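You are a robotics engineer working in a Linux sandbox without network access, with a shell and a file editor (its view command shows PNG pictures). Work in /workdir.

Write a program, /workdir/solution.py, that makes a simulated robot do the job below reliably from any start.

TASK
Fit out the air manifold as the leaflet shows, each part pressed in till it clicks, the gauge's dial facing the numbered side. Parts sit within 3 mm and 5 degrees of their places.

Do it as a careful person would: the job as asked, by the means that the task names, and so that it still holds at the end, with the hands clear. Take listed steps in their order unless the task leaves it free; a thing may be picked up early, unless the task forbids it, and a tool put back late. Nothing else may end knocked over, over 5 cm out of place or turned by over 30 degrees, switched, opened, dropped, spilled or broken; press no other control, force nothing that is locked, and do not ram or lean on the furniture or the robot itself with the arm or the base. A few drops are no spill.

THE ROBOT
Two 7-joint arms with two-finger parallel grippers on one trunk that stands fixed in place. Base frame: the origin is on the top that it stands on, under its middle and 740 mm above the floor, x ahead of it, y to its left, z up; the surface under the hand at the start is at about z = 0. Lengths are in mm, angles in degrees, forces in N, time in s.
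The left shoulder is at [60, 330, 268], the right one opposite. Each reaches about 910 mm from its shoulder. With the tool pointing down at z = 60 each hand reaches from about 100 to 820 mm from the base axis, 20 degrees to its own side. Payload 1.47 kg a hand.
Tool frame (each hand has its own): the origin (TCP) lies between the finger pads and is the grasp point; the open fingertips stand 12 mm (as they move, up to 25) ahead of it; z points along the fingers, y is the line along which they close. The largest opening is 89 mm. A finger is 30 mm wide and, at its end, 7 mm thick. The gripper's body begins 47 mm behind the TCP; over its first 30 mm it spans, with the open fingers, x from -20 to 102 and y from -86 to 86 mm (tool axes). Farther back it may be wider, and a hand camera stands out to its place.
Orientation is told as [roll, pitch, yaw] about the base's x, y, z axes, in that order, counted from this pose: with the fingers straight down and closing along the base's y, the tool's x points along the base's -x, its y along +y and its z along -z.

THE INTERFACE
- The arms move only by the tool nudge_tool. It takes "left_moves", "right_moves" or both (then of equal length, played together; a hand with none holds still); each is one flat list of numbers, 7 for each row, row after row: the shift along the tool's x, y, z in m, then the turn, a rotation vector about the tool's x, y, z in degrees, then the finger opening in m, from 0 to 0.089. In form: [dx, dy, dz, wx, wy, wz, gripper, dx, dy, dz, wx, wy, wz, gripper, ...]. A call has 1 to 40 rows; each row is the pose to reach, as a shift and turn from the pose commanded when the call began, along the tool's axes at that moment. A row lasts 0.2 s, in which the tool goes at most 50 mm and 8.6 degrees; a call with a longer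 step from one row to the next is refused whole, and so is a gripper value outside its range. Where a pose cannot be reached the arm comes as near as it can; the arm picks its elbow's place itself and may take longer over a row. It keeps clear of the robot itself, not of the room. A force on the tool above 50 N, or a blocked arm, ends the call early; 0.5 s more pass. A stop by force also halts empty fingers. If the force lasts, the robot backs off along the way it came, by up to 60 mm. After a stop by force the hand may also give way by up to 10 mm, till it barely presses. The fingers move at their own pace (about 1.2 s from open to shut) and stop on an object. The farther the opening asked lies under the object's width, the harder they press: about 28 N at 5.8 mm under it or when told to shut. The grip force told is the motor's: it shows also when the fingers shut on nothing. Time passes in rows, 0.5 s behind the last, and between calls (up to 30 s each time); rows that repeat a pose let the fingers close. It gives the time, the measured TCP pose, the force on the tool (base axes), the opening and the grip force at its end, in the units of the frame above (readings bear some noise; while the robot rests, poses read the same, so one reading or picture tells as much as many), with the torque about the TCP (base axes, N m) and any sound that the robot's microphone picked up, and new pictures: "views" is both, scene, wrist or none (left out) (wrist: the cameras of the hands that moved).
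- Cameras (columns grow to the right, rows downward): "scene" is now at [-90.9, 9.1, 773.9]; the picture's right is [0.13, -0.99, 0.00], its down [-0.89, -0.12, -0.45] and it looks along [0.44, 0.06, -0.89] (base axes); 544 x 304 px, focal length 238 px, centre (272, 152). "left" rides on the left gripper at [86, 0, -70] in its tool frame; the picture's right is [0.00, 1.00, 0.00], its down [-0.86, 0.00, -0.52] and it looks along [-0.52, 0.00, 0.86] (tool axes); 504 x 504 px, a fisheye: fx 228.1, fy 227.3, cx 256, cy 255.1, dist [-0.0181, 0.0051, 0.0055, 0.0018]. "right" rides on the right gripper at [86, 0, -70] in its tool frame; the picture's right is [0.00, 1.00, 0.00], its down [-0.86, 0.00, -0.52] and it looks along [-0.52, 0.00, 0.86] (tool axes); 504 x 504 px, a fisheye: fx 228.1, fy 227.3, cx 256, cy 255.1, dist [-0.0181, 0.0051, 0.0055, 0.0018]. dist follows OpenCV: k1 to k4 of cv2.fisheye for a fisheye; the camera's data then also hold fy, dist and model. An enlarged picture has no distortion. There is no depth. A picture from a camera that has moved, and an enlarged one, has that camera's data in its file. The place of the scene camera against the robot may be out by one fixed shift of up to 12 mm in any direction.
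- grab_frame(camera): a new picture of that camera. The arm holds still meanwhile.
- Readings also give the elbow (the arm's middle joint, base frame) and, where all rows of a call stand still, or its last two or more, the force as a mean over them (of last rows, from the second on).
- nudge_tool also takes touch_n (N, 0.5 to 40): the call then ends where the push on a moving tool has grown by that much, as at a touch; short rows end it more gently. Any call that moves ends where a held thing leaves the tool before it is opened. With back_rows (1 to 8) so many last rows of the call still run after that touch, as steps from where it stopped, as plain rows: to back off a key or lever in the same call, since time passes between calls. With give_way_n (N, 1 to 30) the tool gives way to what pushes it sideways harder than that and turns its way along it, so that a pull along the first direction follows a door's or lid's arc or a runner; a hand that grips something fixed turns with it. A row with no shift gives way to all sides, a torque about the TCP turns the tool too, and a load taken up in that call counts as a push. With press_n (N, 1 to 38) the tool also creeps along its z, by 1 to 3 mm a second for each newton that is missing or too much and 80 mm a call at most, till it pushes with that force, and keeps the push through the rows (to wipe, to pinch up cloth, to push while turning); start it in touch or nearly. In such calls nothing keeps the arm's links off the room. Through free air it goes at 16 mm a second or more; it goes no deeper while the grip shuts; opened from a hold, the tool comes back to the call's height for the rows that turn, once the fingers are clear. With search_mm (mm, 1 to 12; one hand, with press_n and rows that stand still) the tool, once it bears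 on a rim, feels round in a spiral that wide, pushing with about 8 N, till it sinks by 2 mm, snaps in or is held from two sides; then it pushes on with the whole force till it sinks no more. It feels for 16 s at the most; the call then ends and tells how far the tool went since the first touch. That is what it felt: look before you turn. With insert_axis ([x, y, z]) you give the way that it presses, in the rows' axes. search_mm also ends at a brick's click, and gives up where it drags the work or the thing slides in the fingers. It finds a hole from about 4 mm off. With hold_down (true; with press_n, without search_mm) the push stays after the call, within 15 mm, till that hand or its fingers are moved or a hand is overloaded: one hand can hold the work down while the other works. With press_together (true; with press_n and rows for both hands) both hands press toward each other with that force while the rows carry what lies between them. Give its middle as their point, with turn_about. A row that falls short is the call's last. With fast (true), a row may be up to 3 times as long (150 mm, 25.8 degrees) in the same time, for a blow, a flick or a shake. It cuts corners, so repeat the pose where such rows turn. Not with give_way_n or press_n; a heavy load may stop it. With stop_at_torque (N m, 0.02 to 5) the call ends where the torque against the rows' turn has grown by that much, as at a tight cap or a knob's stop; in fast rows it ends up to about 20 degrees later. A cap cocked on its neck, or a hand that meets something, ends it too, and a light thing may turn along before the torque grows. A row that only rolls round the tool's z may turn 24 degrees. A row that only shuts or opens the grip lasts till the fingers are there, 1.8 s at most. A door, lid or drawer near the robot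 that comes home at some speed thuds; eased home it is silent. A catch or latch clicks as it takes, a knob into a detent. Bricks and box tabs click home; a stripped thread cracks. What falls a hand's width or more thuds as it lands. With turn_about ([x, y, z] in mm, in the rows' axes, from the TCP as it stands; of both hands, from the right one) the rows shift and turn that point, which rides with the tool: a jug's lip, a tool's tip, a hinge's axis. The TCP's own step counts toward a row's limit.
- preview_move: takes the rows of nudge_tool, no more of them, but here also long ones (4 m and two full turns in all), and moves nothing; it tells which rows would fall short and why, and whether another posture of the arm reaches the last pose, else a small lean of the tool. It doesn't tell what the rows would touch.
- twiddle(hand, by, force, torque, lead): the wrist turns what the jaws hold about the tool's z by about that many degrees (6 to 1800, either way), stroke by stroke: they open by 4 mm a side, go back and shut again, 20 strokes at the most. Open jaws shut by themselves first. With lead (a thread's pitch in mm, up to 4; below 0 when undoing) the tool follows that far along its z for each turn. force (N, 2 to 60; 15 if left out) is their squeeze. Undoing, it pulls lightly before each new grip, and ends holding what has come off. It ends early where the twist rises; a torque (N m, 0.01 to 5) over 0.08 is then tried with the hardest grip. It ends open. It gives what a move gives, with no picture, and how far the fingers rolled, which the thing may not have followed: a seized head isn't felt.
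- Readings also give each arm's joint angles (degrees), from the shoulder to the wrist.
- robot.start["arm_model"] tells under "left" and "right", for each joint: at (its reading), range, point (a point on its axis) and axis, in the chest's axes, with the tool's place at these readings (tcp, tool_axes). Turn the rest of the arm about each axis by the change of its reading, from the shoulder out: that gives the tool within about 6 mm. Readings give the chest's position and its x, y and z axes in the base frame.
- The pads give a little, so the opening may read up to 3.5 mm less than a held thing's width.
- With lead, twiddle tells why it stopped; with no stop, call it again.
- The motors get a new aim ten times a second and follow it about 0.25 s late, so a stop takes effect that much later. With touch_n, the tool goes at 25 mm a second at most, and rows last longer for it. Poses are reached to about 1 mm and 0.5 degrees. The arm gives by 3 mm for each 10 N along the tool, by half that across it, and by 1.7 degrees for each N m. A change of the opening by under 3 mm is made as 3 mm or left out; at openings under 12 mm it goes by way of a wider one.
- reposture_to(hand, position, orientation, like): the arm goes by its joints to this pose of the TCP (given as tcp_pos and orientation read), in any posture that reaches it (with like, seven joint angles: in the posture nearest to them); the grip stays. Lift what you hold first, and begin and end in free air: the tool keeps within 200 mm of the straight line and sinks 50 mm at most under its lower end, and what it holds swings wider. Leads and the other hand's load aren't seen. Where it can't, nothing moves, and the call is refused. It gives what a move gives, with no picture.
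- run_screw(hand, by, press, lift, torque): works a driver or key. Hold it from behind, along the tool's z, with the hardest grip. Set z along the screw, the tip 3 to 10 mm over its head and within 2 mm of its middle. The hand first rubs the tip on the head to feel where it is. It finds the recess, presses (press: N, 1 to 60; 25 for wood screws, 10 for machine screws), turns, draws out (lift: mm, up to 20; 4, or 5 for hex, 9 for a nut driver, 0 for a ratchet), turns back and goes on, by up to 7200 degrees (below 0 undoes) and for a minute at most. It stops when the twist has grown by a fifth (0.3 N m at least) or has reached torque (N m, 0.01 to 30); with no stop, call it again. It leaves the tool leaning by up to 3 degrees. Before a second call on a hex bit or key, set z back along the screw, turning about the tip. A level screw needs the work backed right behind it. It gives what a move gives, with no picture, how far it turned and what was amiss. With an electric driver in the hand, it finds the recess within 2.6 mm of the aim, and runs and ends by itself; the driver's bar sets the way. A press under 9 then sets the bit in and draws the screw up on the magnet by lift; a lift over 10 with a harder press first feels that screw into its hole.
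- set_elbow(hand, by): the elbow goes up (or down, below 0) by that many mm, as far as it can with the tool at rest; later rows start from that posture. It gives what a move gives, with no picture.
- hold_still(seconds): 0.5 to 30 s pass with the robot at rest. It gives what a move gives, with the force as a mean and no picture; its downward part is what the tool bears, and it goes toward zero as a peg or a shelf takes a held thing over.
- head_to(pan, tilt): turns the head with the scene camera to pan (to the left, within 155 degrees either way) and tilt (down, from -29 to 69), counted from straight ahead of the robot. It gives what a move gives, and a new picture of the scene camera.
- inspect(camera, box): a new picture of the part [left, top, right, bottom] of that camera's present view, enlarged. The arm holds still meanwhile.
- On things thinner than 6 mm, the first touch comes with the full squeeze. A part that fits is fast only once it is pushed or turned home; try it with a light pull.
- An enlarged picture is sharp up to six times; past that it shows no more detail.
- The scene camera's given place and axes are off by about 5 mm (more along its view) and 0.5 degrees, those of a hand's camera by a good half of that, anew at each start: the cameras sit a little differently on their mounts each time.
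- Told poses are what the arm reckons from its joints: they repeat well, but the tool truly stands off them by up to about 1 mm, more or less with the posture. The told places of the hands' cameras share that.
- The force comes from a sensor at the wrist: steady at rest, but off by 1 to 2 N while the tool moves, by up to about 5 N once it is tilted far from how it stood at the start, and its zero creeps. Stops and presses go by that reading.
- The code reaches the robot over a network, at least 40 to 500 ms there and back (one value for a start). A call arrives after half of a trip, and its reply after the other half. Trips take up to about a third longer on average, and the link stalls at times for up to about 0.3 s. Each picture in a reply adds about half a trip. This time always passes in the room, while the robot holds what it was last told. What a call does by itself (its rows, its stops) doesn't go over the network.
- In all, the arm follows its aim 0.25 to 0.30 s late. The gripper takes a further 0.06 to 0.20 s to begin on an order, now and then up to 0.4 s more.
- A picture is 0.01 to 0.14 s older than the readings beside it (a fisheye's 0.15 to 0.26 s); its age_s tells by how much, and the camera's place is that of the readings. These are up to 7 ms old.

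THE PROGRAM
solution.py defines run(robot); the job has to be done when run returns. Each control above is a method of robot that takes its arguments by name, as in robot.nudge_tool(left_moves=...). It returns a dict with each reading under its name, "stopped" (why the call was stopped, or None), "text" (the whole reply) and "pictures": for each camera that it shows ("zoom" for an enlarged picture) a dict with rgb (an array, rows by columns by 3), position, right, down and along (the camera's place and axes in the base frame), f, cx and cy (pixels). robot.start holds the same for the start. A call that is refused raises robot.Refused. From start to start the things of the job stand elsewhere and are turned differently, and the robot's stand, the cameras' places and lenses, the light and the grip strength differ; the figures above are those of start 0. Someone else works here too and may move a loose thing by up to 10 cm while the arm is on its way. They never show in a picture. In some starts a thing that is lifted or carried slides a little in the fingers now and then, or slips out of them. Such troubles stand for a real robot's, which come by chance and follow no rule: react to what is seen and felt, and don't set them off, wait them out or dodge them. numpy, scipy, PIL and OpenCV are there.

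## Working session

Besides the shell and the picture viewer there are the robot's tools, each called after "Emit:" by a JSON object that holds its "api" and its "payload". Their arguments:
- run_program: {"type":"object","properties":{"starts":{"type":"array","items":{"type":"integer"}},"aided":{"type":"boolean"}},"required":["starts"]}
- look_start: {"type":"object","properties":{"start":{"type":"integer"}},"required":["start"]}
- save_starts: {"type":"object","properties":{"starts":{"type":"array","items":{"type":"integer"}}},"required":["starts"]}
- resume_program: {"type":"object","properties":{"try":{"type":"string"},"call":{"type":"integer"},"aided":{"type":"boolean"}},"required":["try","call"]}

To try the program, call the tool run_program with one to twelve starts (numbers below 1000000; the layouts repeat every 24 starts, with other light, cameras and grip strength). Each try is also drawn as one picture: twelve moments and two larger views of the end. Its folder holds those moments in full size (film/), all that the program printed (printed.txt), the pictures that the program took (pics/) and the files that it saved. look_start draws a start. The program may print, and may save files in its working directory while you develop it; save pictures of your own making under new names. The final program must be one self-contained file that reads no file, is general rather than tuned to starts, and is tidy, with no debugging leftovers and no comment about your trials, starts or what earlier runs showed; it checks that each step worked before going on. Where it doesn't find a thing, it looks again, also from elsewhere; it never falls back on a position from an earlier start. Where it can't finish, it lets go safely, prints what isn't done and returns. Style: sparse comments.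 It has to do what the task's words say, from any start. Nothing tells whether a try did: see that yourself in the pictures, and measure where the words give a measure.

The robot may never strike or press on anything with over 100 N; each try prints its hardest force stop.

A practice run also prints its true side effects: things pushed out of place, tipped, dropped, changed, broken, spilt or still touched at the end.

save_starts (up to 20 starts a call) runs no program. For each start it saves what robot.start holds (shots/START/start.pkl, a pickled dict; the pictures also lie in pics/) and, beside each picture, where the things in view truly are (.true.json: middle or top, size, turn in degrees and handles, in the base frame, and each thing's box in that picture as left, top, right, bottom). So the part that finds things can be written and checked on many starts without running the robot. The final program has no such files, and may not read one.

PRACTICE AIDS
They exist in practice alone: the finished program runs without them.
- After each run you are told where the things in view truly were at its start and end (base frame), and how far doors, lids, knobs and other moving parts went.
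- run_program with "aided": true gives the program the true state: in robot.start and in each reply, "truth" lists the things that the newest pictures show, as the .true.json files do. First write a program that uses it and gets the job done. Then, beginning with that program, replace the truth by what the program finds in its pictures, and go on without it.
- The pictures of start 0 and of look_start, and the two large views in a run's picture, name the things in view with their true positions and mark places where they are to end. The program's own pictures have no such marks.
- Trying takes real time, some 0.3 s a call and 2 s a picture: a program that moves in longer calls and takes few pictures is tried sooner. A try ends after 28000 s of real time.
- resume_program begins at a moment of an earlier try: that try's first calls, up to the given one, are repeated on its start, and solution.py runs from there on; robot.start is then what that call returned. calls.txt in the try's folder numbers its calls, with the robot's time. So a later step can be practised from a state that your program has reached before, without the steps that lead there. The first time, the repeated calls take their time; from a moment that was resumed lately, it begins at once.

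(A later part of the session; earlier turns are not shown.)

```bash
cd /workdir && cat src/d_view.py src/d_wfind.py
```

```text
# ---------------------------------------------------------------- pictures

# Hue and its spread, and the least saturation, of each coloured paint against the bare table.
HUES = {BRASS: (70, 12, 0.2), BLUE: (-116, 14, 0.2), ORANGE: (37, 11, 0.35), YELLOW: (80, 7, 0.6),
        BRONZE: (57, 7, 0.5), RED: (9, 10, 0.4)}


def ramp(x, low, high):
    return np.clip((x - low) / (high - low), 0, 1)


def blur(image, sigma):
    return cv2.GaussianBlur(image, (0, 0), sigma)


def sample(image, pixels):
    maps = pixels.astype(np.float32)
    return cv2.remap(image, maps[..., 0], maps[..., 1], cv2.INTER_LINEAR, borderMode=cv2.BORDER_CONSTANT)


class View:
    """An undistorted picture with its camera. `usable` is zero where the robot hides the room."""

    def __init__(self, picture, correction=np.eye(4), tint=None):
        self.T = correction @ pose(picture["position"], np.column_stack([picture[k] for k in ("right", "down", "along")]))
        self.eye, self.f = self.T[:3, 3], picture["f"]
        self.centre = np.array([picture["cx"], picture["cy"]]) - 0.5
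        self.rgb = picture["rgb"]
        self.shade = blur(np.log(self.rgb.astype(np.float32) + 12), 0.7)
        self.chroma = -np.diff(self.shade, axis=2)
        self.usable = np.pad(np.ones(np.subtract(self.rgb.shape[:2], 6), np.float32), 3)
        self.tint = self._commonest_tint() if tint is None else tint
        self._maps = {}

    def _commonest_tint(self):
        chroma = blur(self.chroma, 2)[::4, ::4][self.rgb[::4, ::4, 1] > 60]
        tint = np.median(chroma, 0)
        for width in (0.1, 0.05, 0.03, 0.02, 0.02):
            tint = np.average(chroma, 0, np.exp(-(norm(chroma - tint) / width) ** 2) + 1e-9)
        return tint.astype(np.float32)

    def project(self, points):
        p = (points - self.eye) @ self.T[:3, :3]
        return self.centre + self.f * p[..., :2] / np.maximum(p[..., 2:], 1.0)

    def on_level(self, pixels, height):
        rays = np.concatenate([(pixels - self.centre) / self.f, np.ones_like(pixels[..., :1])], -1) @ self.T[:3, :3].T
        return self.eye + rays * (height - self.eye[2]) / np.minimum(rays[..., 2:], -1e-3)

    def grain(self, point):
        """The size of a pixel at that point, in mm."""
        return np.dot(point - self.eye, self.T[:3, 2]) / self.f

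    def sees(self, points):
        column, row = np.clip(self.project(points).round(), 0, np.subtract(self.usable.shape[::-1], 1)).astype(int).T
        return self.usable[row, column] > 0.5

    def outline(self, points):
        """A mask of the convex hull of the points."""
        hull = cv2.convexHull(np.clip(self.project(points), -3000, 3000).round().astype(np.int32))
        return cv2.fillConvexPoly(np.zeros(self.usable.shape, "u1"), hull, 1) > 0

    def hide(self, spheres):
        ring = heading(np.arange(0, 360, 30))
        for *middle, radius in spheres:
            if np.dot(middle - self.eye, self.T[:3, 2]) > radius and norm(middle - self.eye) > 1.2 * radius:
                facing = axes(middle - self.eye, self.T[:3, 0] + 0.1 * self.T[:3, 1])
                self.usable[self.outline(middle + radius * ring @ facing.T)] = 0

    def maps(self, point, step):
        """Maps shrunk to suit a search in steps of so many mm: the sharp edges, and how well each paint fits."""
        shrink = max(1, int(round(0.7 * step / self.grain(point))))
        if shrink not in self._maps:
            def reduced(image):
                return cv2.resize(image, None, fx=1 / shrink, fy=1 / shrink, interpolation=cv2.INTER_AREA)

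            sharp = self.shade - 0.8 * blur(self.shade, 2.5)
            gx, gy = cv2.Sobel(sharp, -1, 1, 0) / 8, cv2.Sobel(sharp, -1, 0, 1) / 8
            edges = blur(np.dstack([(gx * gx - gy * gy).sum(2), 2 * (gx * gy).sum(2)]), 1.0)
            edges = reduced(blur(edges / (norm(edges)[..., None] + 0.0008), 0.3 * shrink))
            edges *= 1.3 / (norm(edges)[..., None] + 0.3)
            u, v = np.moveaxis(reduced(self.chroma) - self.tint, -1, 0)
            hue, saturation = np.degrees(np.arctan2(v, u)), np.hypot(u, v)
            light = reduced(self.shade[..., 1])
            light = light - np.median(light)
            paints = {paint: np.exp(-((hue - mean) / spread) ** 4) * ramp(saturation, 0.6 * least, least)
                      for paint, (mean, spread, least) in HUES.items()}
            glare = ramp(reduced(self.rgb[..., :2].max(2).astype(np.float32)), 235, 250) * (u < 0.2)
            paints[BRASS] = np.maximum(paints[BRASS] * ramp(saturation, 1.0, 0.7), 0.8 * glare)
            grey = ramp(saturation, 0.25, 0.12)
            span = int(13 / (shrink * self.grain(point)))
            disc = cv2.getStructuringElement(cv2.MORPH_ELLIPSE, (2 * span + 1, 2 * span + 1))
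            streak = cv2.morphologyEx(blur(np.clip(-v, 0, 0.08), 1.0), cv2.MORPH_TOPHAT, disc)
            brighter = ramp(cv2.dilate(light, np.ones((span // 4 * 2 + 1,) * 2)) - blur(light, span + 1), -0.05, 0.12)
            paints[STEEL] = grey * ramp(streak, 0.012, 0.035) * brighter
            paints[BLACK], paints[PAPER] = grey * ramp(light, 0, -0.3), grey * ramp(light, -0.3, 0)
            usable = reduced(self.usable)
            self._maps[shrink] = (shrink, np.dstack([edges * usable[..., None], usable]),
                                  {paint: (fit * usable).astype(np.float32) for paint, fit in paints.items()})
        return self._maps[shrink]

    def sharp_edges(self):
        """The pixels on edges that are too sharp to be shadows."""
        fine = blur(self.shade, 0.8)
        slope = np.sqrt((cv2.Sobel(fine, -1, 1, 0) ** 2 + cv2.Sobel(fine, -1, 0, 1) ** 2).mean(2)) / 8
        crest = slope - blur(slope, 4) > max(0.008, 2.2 * np.median(slope))
        count, labels, stats, _ = cv2.connectedComponentsWithStats((crest & (self.usable > 0)).astype("u1"))
        return (stats[:, cv2.CC_STAT_AREA] > 12)[labels] & (labels > 0)

    def normals(self, points, along):
        return unit(self.project(points + 0.05 * along) - self.project(points))[:, ::-1] * (1, -1)

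    def scores(self, bodies, T, offsets, step, count=90):
        """How well the shape fits at each offset from the pose, for offsets that lie `step` mm apart."""
        shrink, edge_map, paint_maps = self.maps(T[:3, 3] + offsets.mean(0), step)
        edges, along, spots, paints = features(bodies, T, self.eye - offsets.mean(0))
        moved = (offsets @ self.T[:3, :3]).astype(np.float32)

        def read(image, points):
            p = ((points - self.eye) @ self.T[:3, :3]).astype(np.float32)[:, None] + moved
            scale = np.float32(self.f / shrink) / np.maximum(p[..., 2], 1)
            x, y = (p[..., k] * scale + np.float32((self.centre[k] + 0.5) / shrink - 0.5) for k in (0, 1))
            return cv2.remap(image, x, y, cv2.INTER_LINEAR, borderMode=cv2.BORDER_CONSTANT)

        few = np.linspace(0, len(edges) - 1, min(count, len(edges))).astype(int)
        nx, ny = self.normals(edges[few] + offsets.mean(0), along[few]).T.astype(np.float32)
        found = read(edge_map, edges[few])
        seen = np.maximum(found[..., 2].mean(0), 0.6)
        edge = ((nx * nx - ny * ny) @ found[..., 0] + (2 * nx * ny) @ found[..., 1]) / len(few) / seen
        around = heading(np.arange(0, 360, 20)) @ self.T[:3, :3].T
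        beyond = edges[(edges @ around.T).argmax(0)] + 5 * around
        colour = 1.0
        for paint in set(paints):
            points = spots[paints == paint]
            fit = read(paint_maps[paint], points[::len(points) // 20 + 1]).mean(0) / seen
            if paint not in (BLACK, PAPER):
                fit = fit * (1 - read(paint_maps[paint], beyond).mean(0))
            colour = colour * (0.05 + 0.95 * np.minimum(fit, 1)) ** (len(points) / len(spots))
        return (0.7 * edge + 0.3) * colour

    def nearest_edges(self, points, along, reach):
        """Looks across each expected edge for a step in the picture: its pixel, the way across, and a weight."""
        pixels, across = self.project(points), self.normals(points, along)
        offsets = np.linspace(-1, 1, 41) * (2 * reach + 2)
        lines = pixels[:, None] + across[:, None] * offsets[:, None]
        forward, aside = 0.7 * across[:, None], across[:, None, ::-1] * (1, -1)
        step = norm(np.mean([sample(self.shade, lines + s * aside + forward)
                             - sample(self.shade, lines + s * aside - forward) for s in (-1.5, 0, 1.5)], 0))
        before, here, after = step[:, :-2], step[:, 1:-1], step[:, 2:]
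        merit = ((here > before) & (here >= after)) * here ** 2 / (here ** 2 + 0.003)
        merit = merit * np.exp(-0.5 * (offsets[1:-1] / reach) ** 2)
        best = (np.arange(len(points)), merit.argmax(1))
        between = 0.5 * (before - after)[best] / np.minimum(before + after - 2 * here, -1e-6)[best]
        found = offsets[1:-1][best[1]] + np.clip(between, -1, 1) * (offsets[1] - offsets[0])
        return pixels + across * found[:, None], across, merit[best]


def nudged(T, change, centre):
    """Shifts a pose by change[:3] and turns it by change[3:] about the centre."""
    R = turn(change[3:])
    return pose(centre + change[:3] + R @ (T[:3, 3] - centre), R @ T[:3, :3])


def refine(views, bodies, T, freedom, reach=1.2, centre=EZ * 15):
    """Pulls a shape's edges onto the pictures' edges. `freedom` has a row for each way that it may move:
    a shift and turn that would be no surprise. Returns the pose and the share of its edges that were found."""
    start, centre, amounts = T, apply(T, centre), np.zeros(len(freedom))
    for window in np.geomspace(reach, 0.15, 8):
        matches = []
        for view in views:
            edges, along, _, _ = features(bodies, T, view.eye)
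            seen = view.sees(edges)
            if seen.sum() > max(8, 0.15 * len(seen)):
                width = max(window / view.grain(centre), 0.8)
                pixels, across, merit = view.nearest_edges(edges[seen], along[seen], width)
                matches.append((view, apply(inverse(T), edges[seen]), pixels, across * (merit / width)[:, None], merit))
        if not matches:
            return T, 0.0

        def misses(a):
            P = nudged(start, a @ freedom, centre)
            return np.concatenate([((v.project(apply(P, p)) - u) * n).sum(1) for v, p, u, n, _ in matches])

        base = misses(amounts)
        J = np.column_stack([(misses(amounts + 0.01 * e) - base) / 0.01 for e in np.eye(len(amounts))])
        amounts = amounts - np.linalg.solve(J.T @ J + np.eye(len(amounts)), J.T @ base + amounts)
        T = nudged(start, amounts @ freedom, centre)
    return T, float(np.concatenate([m[-1] for m in matches]).mean())


def grid(half_x, half_y, step):
    x, y = (np.arange(-(h // step), h // step + 1) * step for h in (half_x, half_y))
    return np.stack(np.meshgrid(x, y, [0.0]), -1).reshape(-1, 3)


def search(view, bodies, poses, offsets, step, count=1):
    """The best few placings of a shape, as (score, pose), that lie apart from each other."""
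    scores = np.array([np.concatenate([view.scores(bodies, T, some, step) for some in
                                       np.array_split(offsets, len(offsets) // 20000 + 1)]) for T in poses])
    best = []
    for _ in range(count):
        i, k = np.unravel_index(scores.argmax(), scores.shape)
        best.append((float(scores[i, k]), shifted(poses[i], offsets[k])))
        alike = [np.trace(T[:3, :3].T @ poses[i][:3, :3]) > 2.9 for T in poses]
        scores[np.ix_(alike, norm(offsets - offsets[k]) < 1.6 * step)] = -1
    return best


# ---------------------------------------------------------------- finding things

BOARD = 16.0  # the height of the kit boards
RESTING, FALLEN, LEANING = range(3)  # which poses a search tries


def headings(kind, rest, step):
    """The rest pose turned all ways that look different."""
    alike = abs(rest[2, 2]) > 0.99 and kind is not GAUGE
    return [pose(R=turn(EZ * yaw)) @ rest for yaw in ([0] if alike else np.arange(0, 360, step))]


def promising(view, paint, area, step, tile=50):
    """Tiles of the places on the table that show both the paint and sharp edges."""
    shrink, edges, paints = view.maps(area.mean(0), step)
    pixels = (view.project(area + 10 * EZ)[:, None] + 0.5) / shrink - 0.5
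    spread = max(4, 6 / (shrink * view.grain(area.mean(0))))
    colour, busy = (np.concatenate([sample(image, some)[:, 0] for some in np.array_split(pixels, 8) if len(some)])
                    for image in (blur(paints[paint], spread), blur(norm(edges[..., :2]), spread)))
    area = area[(colour > (0.45 if paint == STEEL else 0.12)) & (busy > 0.2)]
    tiles = np.round(area[:, :2] / tile) @ (1, 1000)
    return [area[tiles == t] for t in np.unique(tiles) if (tiles == t).sum() * step ** 2 > 30]


def fit(views, kind, poses, freedom):
    """Refines each pose and returns the best as a part."""
    fits = [refine(views, kind.bodies, T, np.diag(freedom), centre=kind.middle) for T in poses]
    return Part(kind, *max(fits, key=lambda f: f[1]))


def leanings(kind):
    """The ways in which a part may lean on something."""
    poses = [lying(tilt, 0, kind.length / 2, roll) for tilt in range(20, 161, 20)
             for roll in ((-120, -90, -60, 60, 90, 120) if kind is GAUGE else (0,))]
    return [shifted(T, -EZ * apply(T, kind.skin)[:, 2].min()) for T in poses]


def spot(view, kind, area, step, effort):
    """Whatever looks like this kind of part within an area of the table."""
    rests = leanings(kind) if effort == LEANING else kind.rests + kind.upsets * (effort == FALLEN)
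    freedom = (3, 3, 3, 6, 6, 6) if effort == LEANING else (3, 3, 1, 3, 3, 6)
    mark = kind.skin[np.abs(kind.skin[:, 2] - (12 if kind is GAUGE else 0.7 * kind.length)) < 5].mean(0)
    parts = []
    for tile in promising(view, kind.paint, area, step):
        for rest in rests:
            poses = [shifted(T, -apply(T, mark) * (1, 1, 0)) for T in headings(kind, rest, 6 * step)]
            high = apply(rest, mark)[2]
            levels = (0.0, BOARD) if effort == FALLEN and high < 20 else (0.0,)
            offsets = np.vstack([view.on_level(view.project(tile + 10 * EZ), high + z) - high * EZ for z in levels])
            found = [(score, T) for score, T in search(view, kind.bodies, poses, offsets, step, 6) if score > 0.2]
            while found:
                score, first = found[0]
                middle = apply(first, kind.middle)
                same = [norm(apply(T, kind.middle) - middle) < 12 for _, T in found]
                tries = [T for (_, T), s in zip(found, same) if s][:3]
                if kind is HOSE_TAIL:
                    tries += [nudged(T, np.r_[0, 0, 0, 0, 0, 180], middle) for T in tries]
                part = fit([view], kind, tries, freedom)
                part.coarse, part.fine = score, part.score  #DEV
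                part.score *= np.sqrt(score)
                part.resting = any(rest is T for T in kind.rests) and middle[2] < apply(rest, kind.middle)[2] + 1
                parts.append(part)
                found = [f for f, s in zip(found, same) if not s]
    kept, taken = [], np.zeros(view.usable.shape, np.float32)
    for part in sorted(parts, key=lambda p: -p.score):
        skin = apply(part.T, kind.skin)
        if sample(taken, view.project(skin)[None]).mean() < 0.3:
            kept.append(part)
            taken[view.outline(skin)] = 1
    return kept


def held_pose(view, part, width, offsets, settle, rise):
    """The pose of a held part, which may have slid or turned between the pads; all is told in the tool frame.
    `settle` puts a supposed pose at its height, and `rise` is the doubt about that height."""
    kind, before, grip = part.kind, part.T, EZ * (tip_depth(width) - 6)
    step = norm(offsets[1] - offsets[0])
    firm, loose = np.diag([1.5, 1, rise, 0.3, 0.3, 1]), np.diag([1.5, 1, rise, 0.9, 3.6, 1])
    poses = [settle(nudged(before, np.r_[0, 0, 0, tilt * EY], grip)) for tilt in range(-32, 33, 4)]
    tries = [(T, firm) for _, T in search(view, kind.bodies, [settle(before)], offsets, step, 4)]
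    tries += [(settle(before), firm)] + [(T, loose) for _, T in search(view, kind.bodies, poses, offsets, step, 5)]
    fits = [refine([view], kind.bodies, T, freedom, centre=apply(inverse(before), grip)) for T, freedom in tries]
    shown = [len(features(kind.bodies, T, view.eye).edges) for T, _ in fits]
    merits = [(score - 0.2) * count / max(shown) - 0.005 * norm(apply(T, kind.middle) - part.middle())
              - min(0.012 * angle(T[:3, 2], before[:3, 2]), 0.05) for (T, score), count in zip(fits, shown)]
    T, score = fits[int(np.argmax(merits))]
    log("in hand", kind.name, apply(T, kind.middle) - part.middle(), turn_vector(T[:3, :3] @ before[:3, :3].T), round(score, 2), np.round(np.array(merits) * 100).astype(int))  #DEV
    return T if score > 0.36 else settle(before)


def distinct(parts):
    """Of the parts that were seen at the same place, only the best fitting."""
    kept = []
    for part in sorted(parts, key=lambda p: -p.score):
        if all(min(box.distance(part.middle()) for box in k.kind.boxes(k.T)) > 2 for k in kept):
            kept.append(part)
    return kept


def straightened(part):
    """The pose of a part, set exactly upright if it stands nearly so."""
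    axis = part.T[:3, 2] * np.sign(part.T[2, 2])
    if angle(axis, EZ) > 4:
        return part.T
    top = apply(part.T, EZ * part.kind.length * (part.T[2, 2] > 0) * 0.8)
    return nudged(part.T, np.r_[0, 0, 0, turn_vector(swing(axis, EZ))], top)


def flat(T):
    return pose(T[:3, 3] * (1, 1, 0), turn(EZ * yaw_of(T[:3, 0])))


def block_places(view):
    """Rough poses of the block in a distant view, the likeliest first."""
    area = grid(240, 640, 5) + (330, 0, 0)
    found = []
    for tile in promising(view, RED, area, 5, 200):
        offsets = view.on_level(view.project(tile + 10 * EZ), BLOCK_TOP) - BLOCK_TOP * EZ
        found += search(view, BLOCK, [pose(R=turn(EZ * yaw)) for yaw in range(0, 180, 4)], offsets, 5)
    return sorted(found, key=lambda f: -f[0])


def fit_block(view, near, half, bodies=BLOCK):
    """The block's pose and score in a close view, searched around a rough pose."""
    poses = [near @ pose(R=turn(EZ * yaw)) for yaw in np.arange(-(half // 5), half // 5 + 1) * 1.5]
    T = search(view, bodies, poses, grid(half, half, 2), 2)[0][1]
    fits = [refine([view], bodies, T @ pose(R=turn(EZ * flip)), np.diag([3, 3, 4, 0.5, 0.5, 2]), 3, EZ * BLOCK_TOP)
            for flip in (0, 180)]
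    return max(fits, key=lambda f: f[1])


def calibrate(sightings):
    """How each camera truly sits on its gripper, and where the block is, from (hand, tool pose, view, block pose)."""
    marks = np.array([(x, y, BLOCK_TOP) for x in (-80, 0, 80) for y in (-15, 15)], float)
    names = sorted({name for name, *_ in sightings})
    first = flat(sightings[0][3])

    def unpack(x):
        corrections = {name: nudged(np.eye(4), c, CAMERA[:3, 3]) for name, c in zip(names, x[3:].reshape(-1, 6))}
        return corrections, nudged(first, np.r_[x[:2], 0, 0, 0, x[2]], first[:3, 3])

    def misses(x):
        corrections, block = unpack(x)
        apart = [(view.project(apply(tool @ inverse(corrections[name]) @ inverse(tool) @ block, marks))
                  - view.project(apply(seen, marks))).ravel() * view.grain(block[:3, 3]) / 0.3
                 for name, tool, view, seen in sightings]
        return np.concatenate(apart + [(x[3:].reshape(-1, 6) / (3, 3, 3, 0.4, 0.4, 0.4)).ravel()])

    result = least_squares(misses, np.zeros(3 + 6 * len(names)), loss="soft_l1", f_scale=3)
    return *unpack(result.x), 0.3 * np.sqrt(np.mean(result.fun ** 2))


def stereo(a, b, size=560, f=230.0):
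    """The points in space that two views, a short way apart, agree on."""
    along = unit(b.eye - a.eye)
    facing = axes(a.T[:3, 2] - along * (a.T[:3, 2] @ along), along)
    rays = np.dstack([*(np.mgrid[:size, :size][::-1] - size / 2) / f, np.ones((size, size))]) @ facing.T
    images, usable = [], []
    for view in (a, b):
        pixels = view.project(view.eye + 100 * rays)
        grey = sample(view.shade.mean(2), pixels)
        images.append(np.clip((blur(grey, 0.8) - blur(grey, 4)) * 400, -128, 127))
        usable.append(cv2.erode(sample(view.usable, pixels), np.ones((15, 15))) > 0.9)
    matcher = cv2.StereoSGBM_create(20, 64, 7, 200, 800, 1, 0, 25, 30, 1)
    shift = matcher.compute(*(np.pad(image + 128, ((0, 0), (84, 0))).astype("u1") for image in images))[:, 84:] / 16
    columns = np.clip(np.arange(size) - shift, 0, size - 1).round().astype(int)
    own, twin = images[0], np.take_along_axis(images[1], columns, 1)
    good = (shift > 20) & usable[0] & np.take_along_axis(usable[1], columns, 1)
    good &= blur(np.abs(cv2.Sobel(own, -1, 1, 0)), 1.5) > 64
    good &= blur(own * twin, 3) > 0.85 * np.sqrt(blur(own * own, 3) * blur(twin * twin, 3))
    return a.eye + rays[good] * (f * norm(b.eye - a.eye) / shift[good])[:, None]


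def standing_cards(points):
    """A box for each broad, tall thing among the points, reaching down to the table and back behind its face."""
    points = points[(points[:, 2] > 55) & (points[:, 0] > 380) & (np.abs(points[:, :2]) < 1200).all(1)]
    cells = tuple((points[:, :2] // 10 + 120).astype(int).T)
    count = np.zeros((241, 241), np.float32)
    np.add.at(count, cells, 1)
    labels = cv2.connectedComponents(cv2.dilate((count > 5).astype("u1"), np.ones((3, 3))))[1]
    boxes = []
    for label in range(1, labels.max() + 1):
        own = face = points[labels[cells] == label]
        if (count[labels == label] > 5).sum() < 30:
            continue
        for _ in range(5):
            middle, normal = face.mean(0), np.linalg.eigh(np.cov(face.T))[1][:, 0]
            off = np.abs((own - middle) @ normal)
            face = own[off < max(3 * np.median(off), 5)]
        normal = normal * np.sign(normal[2] - normal[0])
        T = pose(middle, axes(normal, np.cross(EZ, normal)))
        left, right = np.percentile(apply(inverse(T), face)[:, 0], (0.2, 99.8))
        foot = -middle[2] / max(T[2, 1], 0.3)
        boxes.append(slab(T @ pose(((left + right) / 2, foot + 140, 0)), (right - left) / 2 + 4, 165, -150, 3))
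    return boxes
```

```bash
cd /workdir && cat src/d_xroom.py src/e_hand.py
```

```text
# ---------------------------------------------------------------- what is known of the room

class Room:
    CORNER = np.array([-150.0, -800.0, 0.0])

    def __init__(self):
        self.trunk, self.keep_out, self.fitted, self.loose = [], [], [], []
        self.cards = [slab(pose((1000, 0, 0)), 520, 2000, 0, 160), slab(pose((1000, 0, 0)), 470, 2000, 0, 280)]
        self.block = self.middle = None
        self.first_views, self.first_parts = [], []
        self.clutter = np.ones((900, 2000), bool)  # the table in 1 mm cells: not known to be bare

    def port(self, number, height):
        """The pose of a part in a port; a gauge so placed faces the numbered side."""
        return self.block @ pose((PORTS[number - 1], 0, height), turn(EZ * 180))

    def block_bodies(self):
        bodies = list(BLOCK)
        for kind, number in self.fitted:
            for body in kind.bodies:
                bodies.append(copy.copy(body))
                bodies[-1].T = inverse(self.block) @ self.port(number, kind.seat) @ body.T
        return bodies

    def fixtures(self):
        free = [(side, 600 if self.middle is None else max(600, side * self.middle + 850)) for side in (1, -1)]
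        walls = [slab(pose((0, side * (y + 500), 0)), 2000, 500, 0, 2000) for side, y in free]
        boxes = self.trunk + self.cards + walls + [slab(pose((1210, 0, 0)), 500, 2000, 0, 2000)]
        if self.block is not None:
            boxes += [slab(self.block, 102, 22.5, 0, BLOCK_TOP), slab(self.block, 102, 36, 0, 5),
                      slab(self.block @ pose((-104, 0, 0)), 5, 9, 0, 28)]
        return boxes + [box for kind, number in self.fitted for box in kind.boxes(self.port(number, kind.seat))]

    def things(self, but=None):
        parts = [part for part in self.loose if part is not but and part.score > 0.45]
        return self.fixtures() + self.keep_out + [box for part in parts for box in part.kind.boxes(part.T)]

    def boxes(self):
        """What a travelling arm stays out of: the known things, and a layer for all the others."""
        if self.middle is None:
            return self.fixtures() + [slab(pose(), 2000, 2000, -200, 115)]
        beside = [slab(pose((0, self.middle + side * 1430, 0)), 2000, 1000, 0, 115) for side in (1, -1)]
        return self.things() + beside + [slab(pose(), 2000, 2000, -200, 55)]

    def find(self, view, kind, middle, half, step, effort):
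        """The parts of one kind that a view shows around a point of the table."""
        area = grid(half, half, step) + middle * (1, 1, 0)
        ground = np.c_[area + 3 * EZ, np.zeros(len(area))]
        area = area[(box_gap(ground[:, None], self.fixtures(), 5.0) > 1) & (area[:, 0] > -60)]
        area = area[view.sees(area + 9 * EZ)] if len(area) else area
        parts = spot(view, kind, area, step, effort) if len(area) else []
        return [part for part in parts if part.resting or not self.foreign(part)]

    def foreign(self, part):
        """Whether something of this colour, and no part of the job, lay there from the start."""
        place = part.middle()
        if any(norm((place - p)[:2]) < 25 for p in self.first_parts):
            return False
        spots = apply(part.T, part.kind.skin)
        for view in self.first_views:
            if view.sees(spots).all():
                shrink, _, paints = view.maps(place, 2.0)
                if sample(paints[part.kind.paint], (view.project(spots)[None] + 0.5) / shrink - 0.5).mean() > 0.15:
                    return True
        return False

    def note_clutter(self, view, middle, half, but=None):
        edges = view.sharp_edges()
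        if but:
            for radius, low, high in but.kind.solids:
                skin = but.kind.skin[(but.kind.skin[:, 2] > low - 0.5) & (but.kind.skin[:, 2] < high + 0.5)]
                edges[view.outline((apply(but.T, skin)[:, None] + 2.5 * heading(np.arange(0, 360, 45))).reshape(-1, 3))] = 0
        cells = np.round(grid(half, half, 1) + middle * (1, 1, 0) - self.CORNER)
        cells = cells[((cells[:, :2] >= 0) & (cells[:, :2] < self.clutter.shape)).all(1)]
        cells = cells[view.sees(cells + self.CORNER + 9 * EZ)]
        column, row = view.project(cells + self.CORNER + 9 * EZ).round().astype(int).T
        width = max(1, int(round(0.8 / view.grain(middle))))
        self.clutter[tuple(cells[:, :2].astype(int).T)] = cv2.dilate(edges.astype("u1"), np.ones((width, width)))[row, column]

    def mark_clutter(self, place, half):
        x, y = np.round(place - self.CORNER)[:2].astype(int)
        self.clutter[max(0, x - half):x + half, max(0, y - half):y + half] = True

    def elbow_room(self, points):
        """How far each point is, seen from above, from anything that lies on the table."""
        free = cv2.distanceTransform((~self.clutter).astype("u1"), cv2.DIST_L2, 5)
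        cells = np.clip(np.round(points - self.CORNER)[..., :2], 0, np.subtract(free.shape, 1)).astype(int)
        return free[cells[..., 0], cells[..., 1]]


# ---------------------------------------------------------------- grasps

# `use` is "head" for a hold that can insert the part, "stem" for one that can hand it over, else "move".
Grasp = namedtuple("Grasp", "T width opening use cost")


def centred(kind, T, width):
    """A part's pose in the tool frame once the pads have closed on it."""
    axis = T[:3, 2]
    if abs(axis[1]) > 0.8:
        return shifted(T, -apply(T, kind.middle)[1] * EY)
    held = np.array([0, 0, tip_depth(width) - 6])
    pivot = T[:3, 3] + axis * np.clip((held - T[:3, 3]) @ axis, 0, kind.length)
    R = swing(axis, axis * (1, 0, 1))
    if kind is GAUGE and abs(T[1, 1]) > 0.8:
        R = swing(R @ T[:3, 1], EY * np.sign(T[1, 1])) @ R
    elif kind is GAUGE and width > 30:
        pivot, R = apply(T @ DIAL, 10 * EZ), np.eye(3)
    return pose(pivot * (1, 0, 1) + R @ (T[:3, 3] - pivot), R @ T[:3, :3])


def grasp_at(tip, R, width, use, cost, floor=2.0):
    """Grasps with the middle of the fingertips at `tip`, raised to keep their corners off the table."""
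    grasps = []
    for gap, extra in ((5.0, 0.0), (2.5, 1.5)):
        sag = PAD * abs(R[2, 0]) + (width / 2 + gap + 7) * abs(R[2, 1])
        raised = tip + EZ * max(0.0, floor + sag - tip[2])
        grasps.append(Grasp(pose(raised - tip_depth(width) * R[:, 2], R), width, width + 2 * gap, use, cost + extra))
    return grasps


def end_grasps(part):
    """Holds along the axis of a part that stands on one of its ends."""
    kind, T = part.kind, part.T
    upright = T[2, 2] > 0
    depth, width = (kind.hold, kind.width) if upright else (min(kind.neck - 2, 15), 2 * kind.solids[0][0])
    down = -T[:3, 2] * np.sign(T[2, 2])
    rolls = (0, 180) if kind is GAUGE else range(0, 360, 15)
    grasps = []
    for roll in rolls:
        R = axes(down, T[:3, :3] @ heading(roll))
        for aside, tilt, higher in ((0, 0, 0), (4, 0, 0), (-4, 0, 0), (9, 0, 0), (-9, 0, 0), (0, 0, 3.5),
                                    (0, 15, 0), (0, -15, 0), (0, 30, 0), (0, -30, 0), (3, 43, 0), (5, 52, 0)):
            use = ("head" if upright else "stem") if abs(aside) < 5 and not tilt and angle(down, -EZ) < 8 else "move"
            tip = apply(T, EZ * depth) + aside * R[:, 0] - higher * down
            grasps += grasp_at(tip, R @ turn(EY * tilt), width, use, abs(aside) / 2 + abs(tilt) / 6 + 2 * higher)
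    return grasps


def side_grasps(part):
    """Holds from above on a part that lies on its side."""
    kind, T = part.kind, part.T
    (stem, _, neck), (head, shoulder, length) = kind.solids[0], kind.solids[-1]
    thickest = max(r for r, _, _ in kind.solids)
    reach = min(neck - 4, kind.hold - 4)
    holds = [(reach - PAD, 0, 2 * stem, "stem", 0), (reach - PAD - 5, 0, 2 * stem, "stem", 3)]
    if kind is GAUGE:
        holds += [(54.5, yaw, 39.2, "move", 0) for yaw in range(-45, 46, 15)]
    else:
        holds += [(length / 2, 0, 2 * thickest, "move", 0), (length + 3, 0, 2 * head, "move", 2)]
        holds += [(length / 2, 90, length, "move", 3)]
    grasps = []
    for height, yaw, width, use, cost in holds:
        middle = apply(T, EZ * height)
        for flip in (0, 180):
            level = axes(-EZ, heading(yaw_of(T[:3, 2]) + yaw + flip))
            for tilt, lean, aside in ((0, 0, 0), (12, 0, 0), (-12, 0, 0), (0, 14, 0), (0, -14, 0), (0, 0, 9), (0, 0, -9),
                                      (30, 0, 0), (-30, 0, 0), (43, 0, 0), (52, 0, 0), (30, 14, 0), (30, -14, 0)):
                R = level @ turn(EY * tilt) @ turn(EX * lean)
                if (not aside or yaw == 90 or width > 30) and (abs(tilt) < 20 or use == "move"):
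                    deep = apply(T, EZ * np.clip(height, 0, length))[2] - middle[2] - (2.5 if width > 30 else 6.5)
                    tip = middle - deep * R[:, 2] + aside * R[:, 0]
                    grasps += grasp_at(tip, R, width, use, cost + abs(tilt) / 4 + abs(lean) / 3 + abs(aside) / 4)
    return grasps


def free_grasps(part, room, seen):
    """The grasps that keep clear of the room, with what they risk added to their cost."""
    grasps = end_grasps(part) if abs(part.T[2, 2]) > 0.75 else side_grasps(part)
    poses = np.array([g.T for g in grasps])
    fingers = np.array([apply(g.T, finger_spheres(g.opening)[:, :3]) for g in grasps])
    fingers = np.dstack([fingers, np.broadcast_to(finger_spheres(0)[:, 3], fingers.shape[:2])])
    things = room.things(part)
    finger_gap = box_gap(fingers, things, 4.0)
    palm_gap = np.minimum(box_gap(carried(poses, PALM), things + [slab(pose(), 2000, 2000, -200, 24)], 25.0),
                          box_gap(carried(poses @ pose((0, 0, -40)), PALM), things, 25.0))
    risk = np.maximum(0, 1 - finger_gap / 4) * 8 + np.maximum(0, 1 - palm_gap / 25) ** 2 * 12
    if seen:
        swept = np.array([apply(g.T, [(x, y * (g.opening / 2 + 7.5), tip_depth(g.opening))
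                                      for x in np.linspace(-14, 14, 11) for y in np.linspace(-1, 1, 17)]) for g in grasps])
        room_left = room.elbow_room(swept) + np.maximum(0, swept[..., 2] - BOARD - 1) * 4
        risk += np.maximum(0, 1 - room_left.min(1) / 4) * 5 + np.minimum((room_left < 1).sum(1), 40) * 1.5
    for T in part.spoiled:
        risk += 25 * np.exp(-(norm(poses[:, :3, 3] - T[:3, 3]) / 5) ** 2 - (1 - np.abs(poses[:, :3, 1] @ T[:3, 1])) * 25)
    return [g._replace(cost=g.cost + r) for g, r, a, b in zip(grasps, risk, finger_gap, palm_gap) if a > 0 and b > 5]


# ---------------------------------------------------------------- moving one hand

class Hand:
    """One arm with its gripper and camera, kept clear of the room and of its partner."""

    def __init__(self, robot, name, room):
        self.robot, self.name, self.room = robot, name, room
        self.arm = Arm(robot.start["arm_model"][name], pose(robot.start["chest position"]))
        self.side = np.sign(self.arm.shoulder[1])
        self.partner = self.load = self.rests = None
        self.clicked = False
        self.correction, self.tint = np.eye(4), None
        self.lens = robot.start["pictures"][name]
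        self.random = np.random.default_rng(1)
        self._read(robot.start)
        self.aim, self.opening = self.T, min(self.width, 89.0)
        self.refuge = self.T  # the free pose from which the present straight moves began

    def _read(self, reply):
        turned = Rotation.from_euler("xyz", reply[self.name + "_orientation"], degrees=True).as_matrix()
        self.T = pose(reply[self.name + "_tcp_pos"], turned @ DOWN)
        self.q = np.array(reply[self.name + "_joint angles"], float)
        self.width = reply[self.name + "_grip_width"]
        self.force = np.array(reply[self.name + "_force"], float)

    def call(self, control, **arguments):
        try:
            reply = getattr(self.robot, control)(**arguments)
        except self.robot.Refused as refusal:
            raise Refusal(f"{control} was refused: {refusal}") from None
        for hand in (self, self.partner):
            if hand.name + "_orientation" in reply:
                hand._read(reply)
        self.clicked |= any(line.startswith("heard") and ("snap" in line or "click" in line)
                            for line in reply["text"].splitlines())
        for hand in (self, self.partner):
            if hand.load and hand.width < hand.opening + 1.5:
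                part, hand.load, self.aim = hand.load, None, self.T
                raise Lost(f"the {part.kind.name} slipped out of the {hand.name} hand", apply(hand.T, part.middle()))
        return reply

    # Clearances

    def tool_spheres(self, opening=None, stride=1):
        spheres = [PALM, finger_spheres(self.width if opening is None else opening)[::-stride]]
        return np.vstack(spheres + ([self.load.spheres()] if self.load else []))

    def body(self, q=None):
        """The spheres of the links and of the tool in a posture, by default the present one."""
        links = self.arm.link_spheres(self.arm.frames((self.q if q is None else q)[None]))
        return np.concatenate(links, 1), carried((self.T if q is None else self.arm.fk(q))[None], self.tool_spheres())

    def arm_gap(self, Q, partner_q=None):
        """The least gap around the links, less what the controller keeps free; the tool's own is judged elsewhere."""
        frames = self.arm.frames(Q)
        links = self.arm.link_spheres(frames)
        tool = carried(frames[:, 6] @ self.arm.tool, self.tool_spheres(stride=4))
        outer = np.concatenate(links[2:], 1)
        partner_links, partner_tool = self.partner.body(partner_q)
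        robot = [sphere_gap(np.concatenate(links[:4], 1), tool),
                 sphere_gap(np.concatenate(links[:2], 1), np.concatenate(links[4:], 1)),
                 sphere_gap(outer, np.concatenate([partner_links, partner_tool[:, :len(PALM)]], 1)),
                 sphere_gap(tool, partner_links)]
        return np.minimum(box_gap(outer, self.room.boxes(), 60.0), np.min(robot, 0) - 16)

    def tool_gap(self, T):
        tool = carried(T, self.tool_spheres())
        return np.minimum(box_gap(tool, self.room.boxes()), sphere_gap(tool, self.partner.body()[1]))

    def _slack(self, Q):
        return np.minimum(self.arm_gap(Q), self.tool_gap(self.arm.frames(Q)[:, 6] @ self.arm.tool)) - 18

    # Planning

    def postures(self, ways, costs, partner_q=None, seeds=6):
        """Ranks postures from which the tool can follow one of the ways, each a few poses in a row."""
        if not len(ways):
            return []
        ways = np.asarray(ways)
        starts = np.concatenate([self.arm.seeds(ways[:, 0], seeds), np.tile(self.q, (len(ways), 1, 1))], 1)
        index = np.repeat(np.arange(len(ways)), seeds + 1)
        begin = Q = starts.reshape(-1, 7)
        worst = np.zeros(len(Q))
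        for step in range(ways.shape[1]):
            after, good = self.arm.ik(ways[index, step], Q)
            if step == 0:
                begin = after
            else:
                good &= np.abs(after - Q).max(1) < 40
            Q, begin, index, worst = after[good], begin[good], index[good], worst[good]
            if not len(Q):
                return []
            worst = np.maximum(worst, self._strain(Q, partner_q))
        total = np.asarray(costs)[index] + worst + np.abs(begin - self.q).max(1) / 60
        return [Plan(total[i], index[i], begin[i]) for i in np.argsort(total) if np.isfinite(total[i])]

    def prospect(self, ways, costs):
        """The cost of the best way once the partner has gone to rest."""
        plans = self.postures(ways, costs, self.partner.rests[0])
        return plans[0].cost if plans else np.inf

    def _strain(self, Q, partner_q):
        gap = self.arm_gap(Q, partner_q)
        spare = np.minimum(Q - self.arm.low, self.arm.high - Q)
        spare[:, 3] = np.minimum(spare[:, 3] + 8, Q[:, 3] - 20)
        strain = (np.maximum(0, 1 - spare / 30) ** 2).sum(1) * 12 + np.clip(1 - Q[:, 5] / 25, 0, 1.2) * 4
        strain += np.maximum(0, -55 - Q[:, 1]) / 4 + np.maximum(0, np.abs(Q[:, 2]) - 60) / 15
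        return np.where(gap > 10, strain + np.maximum(0, 1 - gap / 50) ** 2 * 14, np.inf)

    def choose_rests(self):
        """Searches for postures that keep the arm back and aside from where its partner works."""
        usual = np.array([70, -20, -100, 110, -15, 100, 0])
        inward, Q = unit([1, -self.side, 0]), usual[None]
        for spread in (35, 20, 10):
            Q = Q[self.random.integers(len(Q), size=600)] + self.random.normal(0, spread, (600, 7))
            Q = np.clip(Q, self.arm.low + 20, self.arm.high - 20)
            frames = self.arm.frames(Q)
            T = frames[:, 6] @ self.arm.tool
            spheres = np.concatenate(self.arm.link_spheres(frames)[1:] + [carried(T, self.tool_spheres(stride=8))], 1)
            reach = ((spheres[..., :3] - self.arm.shoulder) @ inward + spheres[..., 3]).max(1)
            gap = np.minimum(box_gap(spheres[:, 8:], self.room.boxes()), self.arm_gap(Q))
            costs = reach / 12 + norm(Q - usual) / 12 + np.maximum(0, 30 - gap)
            costs += np.maximum(0, np.abs(T[:, 2, 3] - 430) - 70) / 5 + np.maximum(0, -200 - spheres[..., 0].min(1)) / 5
            costs += np.maximum(0, np.abs(spheres[..., 1]).max(1) - 640) / 10
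            Q = Q[np.argsort(costs)[:6]]
        self.rests = Q

    def _route(self, goal):
        """Lazy search for a chain of straight joint moves through postures drawn around the direct one."""
        nodes = np.array([self.q, goal])
        ends = np.minimum(self._slack(nodes) - 2, 0)

        def free(a, b):
            Q = np.linspace(nodes[a], nodes[b], int(np.abs(nodes[b] - nodes[a]).max() / 1.5) + 3)
            near = np.abs(Q[:, None] - nodes[:2]).max(-1) < 15
            need = (near * ends).min(1)
            return all((self._slack(Q[s]) >= need[s]).all() for s in (slice(2, None, 8), slice(None)))

        for spread in (0, 12, 25, 45, 70):
            if spread:
                share = self.random.choice([0, 0, 0.3, 0.5, 0.7, 1, 1], (200, 1))
                drawn = self.q + share * (goal - self.q) + self.random.normal(0, spread, (200, 7))
                drawn = np.clip(drawn, self.arm.low + 12, self.arm.high - 12)
                nodes = np.vstack([nodes[:2], nodes[2::3], drawn[self._slack(drawn) > 8]])
            apart = norm((nodes[:, None] - nodes) * (1, 1, 0.8, 0.8, 0.5, 0.5, 0.3)) + 10
            queue, came_from, tests = [(0.0, 0.0, 0, 0)], {}, 0
            while queue and tests < 350 and 1 not in came_from:
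                _, length, node, before = heapq.heappop(queue)
                if node in came_from:
                    continue
                tests += 1
                if node == 0 or free(before, node):
                    came_from[node] = before
                    for n in range(len(nodes)):
                        if n not in came_from:
                            further = length + apart[node, n]
                            heapq.heappush(queue, (further + 1.5 * apart[n, 1], further, n, node))
            if 1 in came_from:
                path = [1]
                while came_from[path[-1]]:
                    path.append(came_from[path[-1]])
                return nodes[path[::-1]]
        raise Trouble("no free way for the arm")

    # Moves

    def travel(self, goal):
        for corner in self._route(goal):
            path = self.arm.frames(np.linspace(self.q, corner, 9))[:, 6] @ self.arm.tool
            legs = max((np.abs(corner - self.q) / (60, 45, 70, 55, 80, 70, 180)).max(),
                       norm(np.diff(path[:, :3, 3], axis=0)).sum() / 350)
            for q in np.linspace(self.q, corner, int(legs) + 2)[1:]:
                self._leg(q, 2)

    def _leg(self, q, splits):
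        T = self.arm.fk(q)
        angles = Rotation.from_matrix(T[:3, :3] @ DOWN).as_euler("xyz", degrees=True)
        self.refuge = None
        try:
            reply = self.call("reposture_to", hand=self.name, position=T[:3, 3].tolist(), orientation=angles.tolist(),
                              like=q.tolist())
        except Refusal:
            if not splits:
                raise
            self._leg((self.q + q) / 2, splits - 1)
            return self._leg(q, 0)
        self._arrive(T, reply)
        self.refuge = self.aim
        if reply["stopped"] or np.abs(self.q - q).max() > 30:
            raise Trouble("the arm did not get where it was sent")

    def go(self, ways, costs):
        """Travels to the first pose of the best way that the arm can follow; returns that way's index."""
        failed, plans = [], self.postures(ways, costs)
        for plan in plans:
            if len(failed) < 5 and plan.cost < plans[0].cost + 12 and all(np.abs(plan.q - q).max() > 15 for q in failed):
                with excused():
                    self.travel(plan.q)
                    if len(ways[plan.way]) == 1 or self._can_follow(ways[plan.way][1:]):
                        return plan.way
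                failed.append(plan.q)
        raise Trouble(f"the {self.name} hand cannot get there")

    def _row(self, T):
        change = inverse(self.aim) @ T
        return np.r_[change[:3, 3] / 1000, turn_vector(change[:3, :3])]

    def _can_follow(self, poses):
        rows = [float(v) for T in poses for v in (*self._row(T), self.opening / 1000)]
        return "fall short" not in self.call("preview_move", **{self.name + "_moves": rows})["text"]

    def _arrive(self, T, reply):
        self.aim = T if not reply["stopped"] and norm(T[:3, 3] - self.T[:3, 3]) < 2 else self.T

    def move(self, T, step=25.0, rest=1, **options):
        """One straight move of the tool; returns the reply."""
        row = self._row(T)
        count = int(max(1, np.ceil(norm(row[:3]) * 1000 / step), np.ceil(norm(row[3:]) / 6)))
        rows = [float(v) for i in range(1, count + rest + 1) for v in (*row * min(i / count, 1), self.opening / 1000)]
        reply = self.call("nudge_tool", **{self.name + "_moves": rows}, **options)
        self._arrive(T, reply)
        return reply

    def slide(self, T):
        """A straight move that has to arrive."""
        for _ in range(2):
            stopped = self.move(T)["stopped"]
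            if not stopped and norm(self.T[:3, 3] - T[:3, 3]) < 2.5:
                return
            if stopped or norm(self.force) > 8:
                break
        raise Trouble(f"the {self.name} hand was held up")

    def withdraw(self, T=None):
        """Slides straight to a free pose, by default the one that the hand came from; else up, or backwards."""
        T = self.refuge if T is None else T
        if T is None or norm(T[:3, 3] - self.T[:3, 3]) < 3:
            return
        self.refuge = T
        for goal in (T, shifted(self.T, EZ * max(T[2, 3] - self.T[2, 3], 20)), self.T @ pose((0, 0, -60))):
            if not self.move(goal)["stopped"] and norm(self.T[:3, 3] - goal[:3, 3]) < 12:
                self.refuge = self.aim
                return
        self.refuge = None
        raise Trouble(f"the {self.name} hand was held up")

    def feel(self, T, force, step=4.0):
        """Moves slowly towards the pose till it touches something; returns how far it stopped short."""
        way = unit(T[:3, 3] - self.T[:3, 3])
        self.move(T, step=step, touch_n=force)
        self.aim = self.T
        return float((T[:3, 3] - self.T[:3, 3]) @ way)

    def _bear_down(self, **options):
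        self.call("nudge_tool", **{self.name + "_moves": [0, 0, 0, 0, 0, 0, self.opening / 1000] * 6},
                  insert_axis=(-self.T[2, :3]).tolist(), **options)
        self.aim = self.T
        log("   bear", options, self.T[:3, 3], self.force, self.clicked)  #DEV

    def seek(self, force, width):
        """Feels round for the hole under the held part, then pushes the part in."""
        self._bear_down(press_n=force, search_mm=width)

    def press(self, force):
        """Pushes straight down, giving way sideways, and eases off again. Returns the height that it sank to."""
        self._bear_down(press_n=force, give_way_n=3)
        lowest = self.T
        self.move(shifted(lowest, EZ * YIELD * max(self.force[2], 0)), step=4.0, give_way_n=2)
        self.aim = self.T
        return lowest[2, 3]

    def grip(self, opening):
        opening = float(np.clip(opening, 0, 89))
        rows = 2 + int(abs(opening - self.width) / 20)
        self.opening = opening
        self.move(self.aim, rest=rows)

    def take(self, kind, T, width):
        """Closes on a part that lies at this pose between the fingers."""
        self.grip(width - 7)
        log("   take", kind.name, width, self.width, self.force)  #DEV
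        if not width - 4.5 < self.width < width + 2.5:
            raise Trouble(f"the {kind.name} is not between the fingers")
        self.load = Part(kind, centred(kind, inverse(self.T) @ T, self.width))

    def let_go(self, gap=3.5):
        self.load = None
        self.grip(self.width + 1 + 2 * gap)

    def park(self):
        for q in self.rests:
            if np.abs(self.rests - self.q).max(1).min() > 15:
                with excused():
                    self.travel(q)
        if np.abs(self.rests - self.q).max(1).min() > 15:
            raise Trouble(f"the {self.name} arm cannot get out of the way")

    # Pictures

    def look(self, middle, half, frame=np.eye(4)):
        """An enlarged picture that takes in `half` mm on all sides of a place, its camera told in a given frame."""
        middle = apply(inverse(self.T @ CAMERA), middle)
        p = middle + half * heading(np.arange(0, 360, 45)) @ axes(middle, EX).T
        pixels = unit(p[:, :2]) * np.radians(angle(p, EZ))[:, None] * self.lens["f"] + (self.lens["cx"], self.lens["cy"])
        size = len(self.lens["rgb"])
        half = np.clip(np.ptp(pixels, axis=0).max() / 2, size / 12, size / 2)
        middle = np.clip((pixels.min(0) + pixels.max(0)) / 2, half, size - half)
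        reply = self.call("inspect", camera=self.name, box=[int(round(v)) for v in (*middle - half, *middle + half)])
        return View(reply["pictures"]["zoom"], inverse(frame) @ self.T @ self.correction @ inverse(self.T), self.tint)

    def mask(self, view):
        """Marks what the robot itself hides in a view."""
        for hand in (self, self.partner):
            links, tool = hand.body()
            view.hide(links[0])
            if hand is not self:
                view.hide(tool[0] + (0, 0, 0, 6))
        for finger in np.split(finger_spheres(self.width), 2):
            corners = finger[:, None, :3] + (finger[:, None, 3:] + 2) * np.vstack([np.eye(3), -np.eye(3)])
            view.usable[view.outline(apply(self.T, corners.reshape(-1, 3)))] = 0
        view.usable[view.outline(apply(self.T, [(x, y, -45) for x in (-30, 26) for y in (-60, 60)]))] = 0
        return view
```

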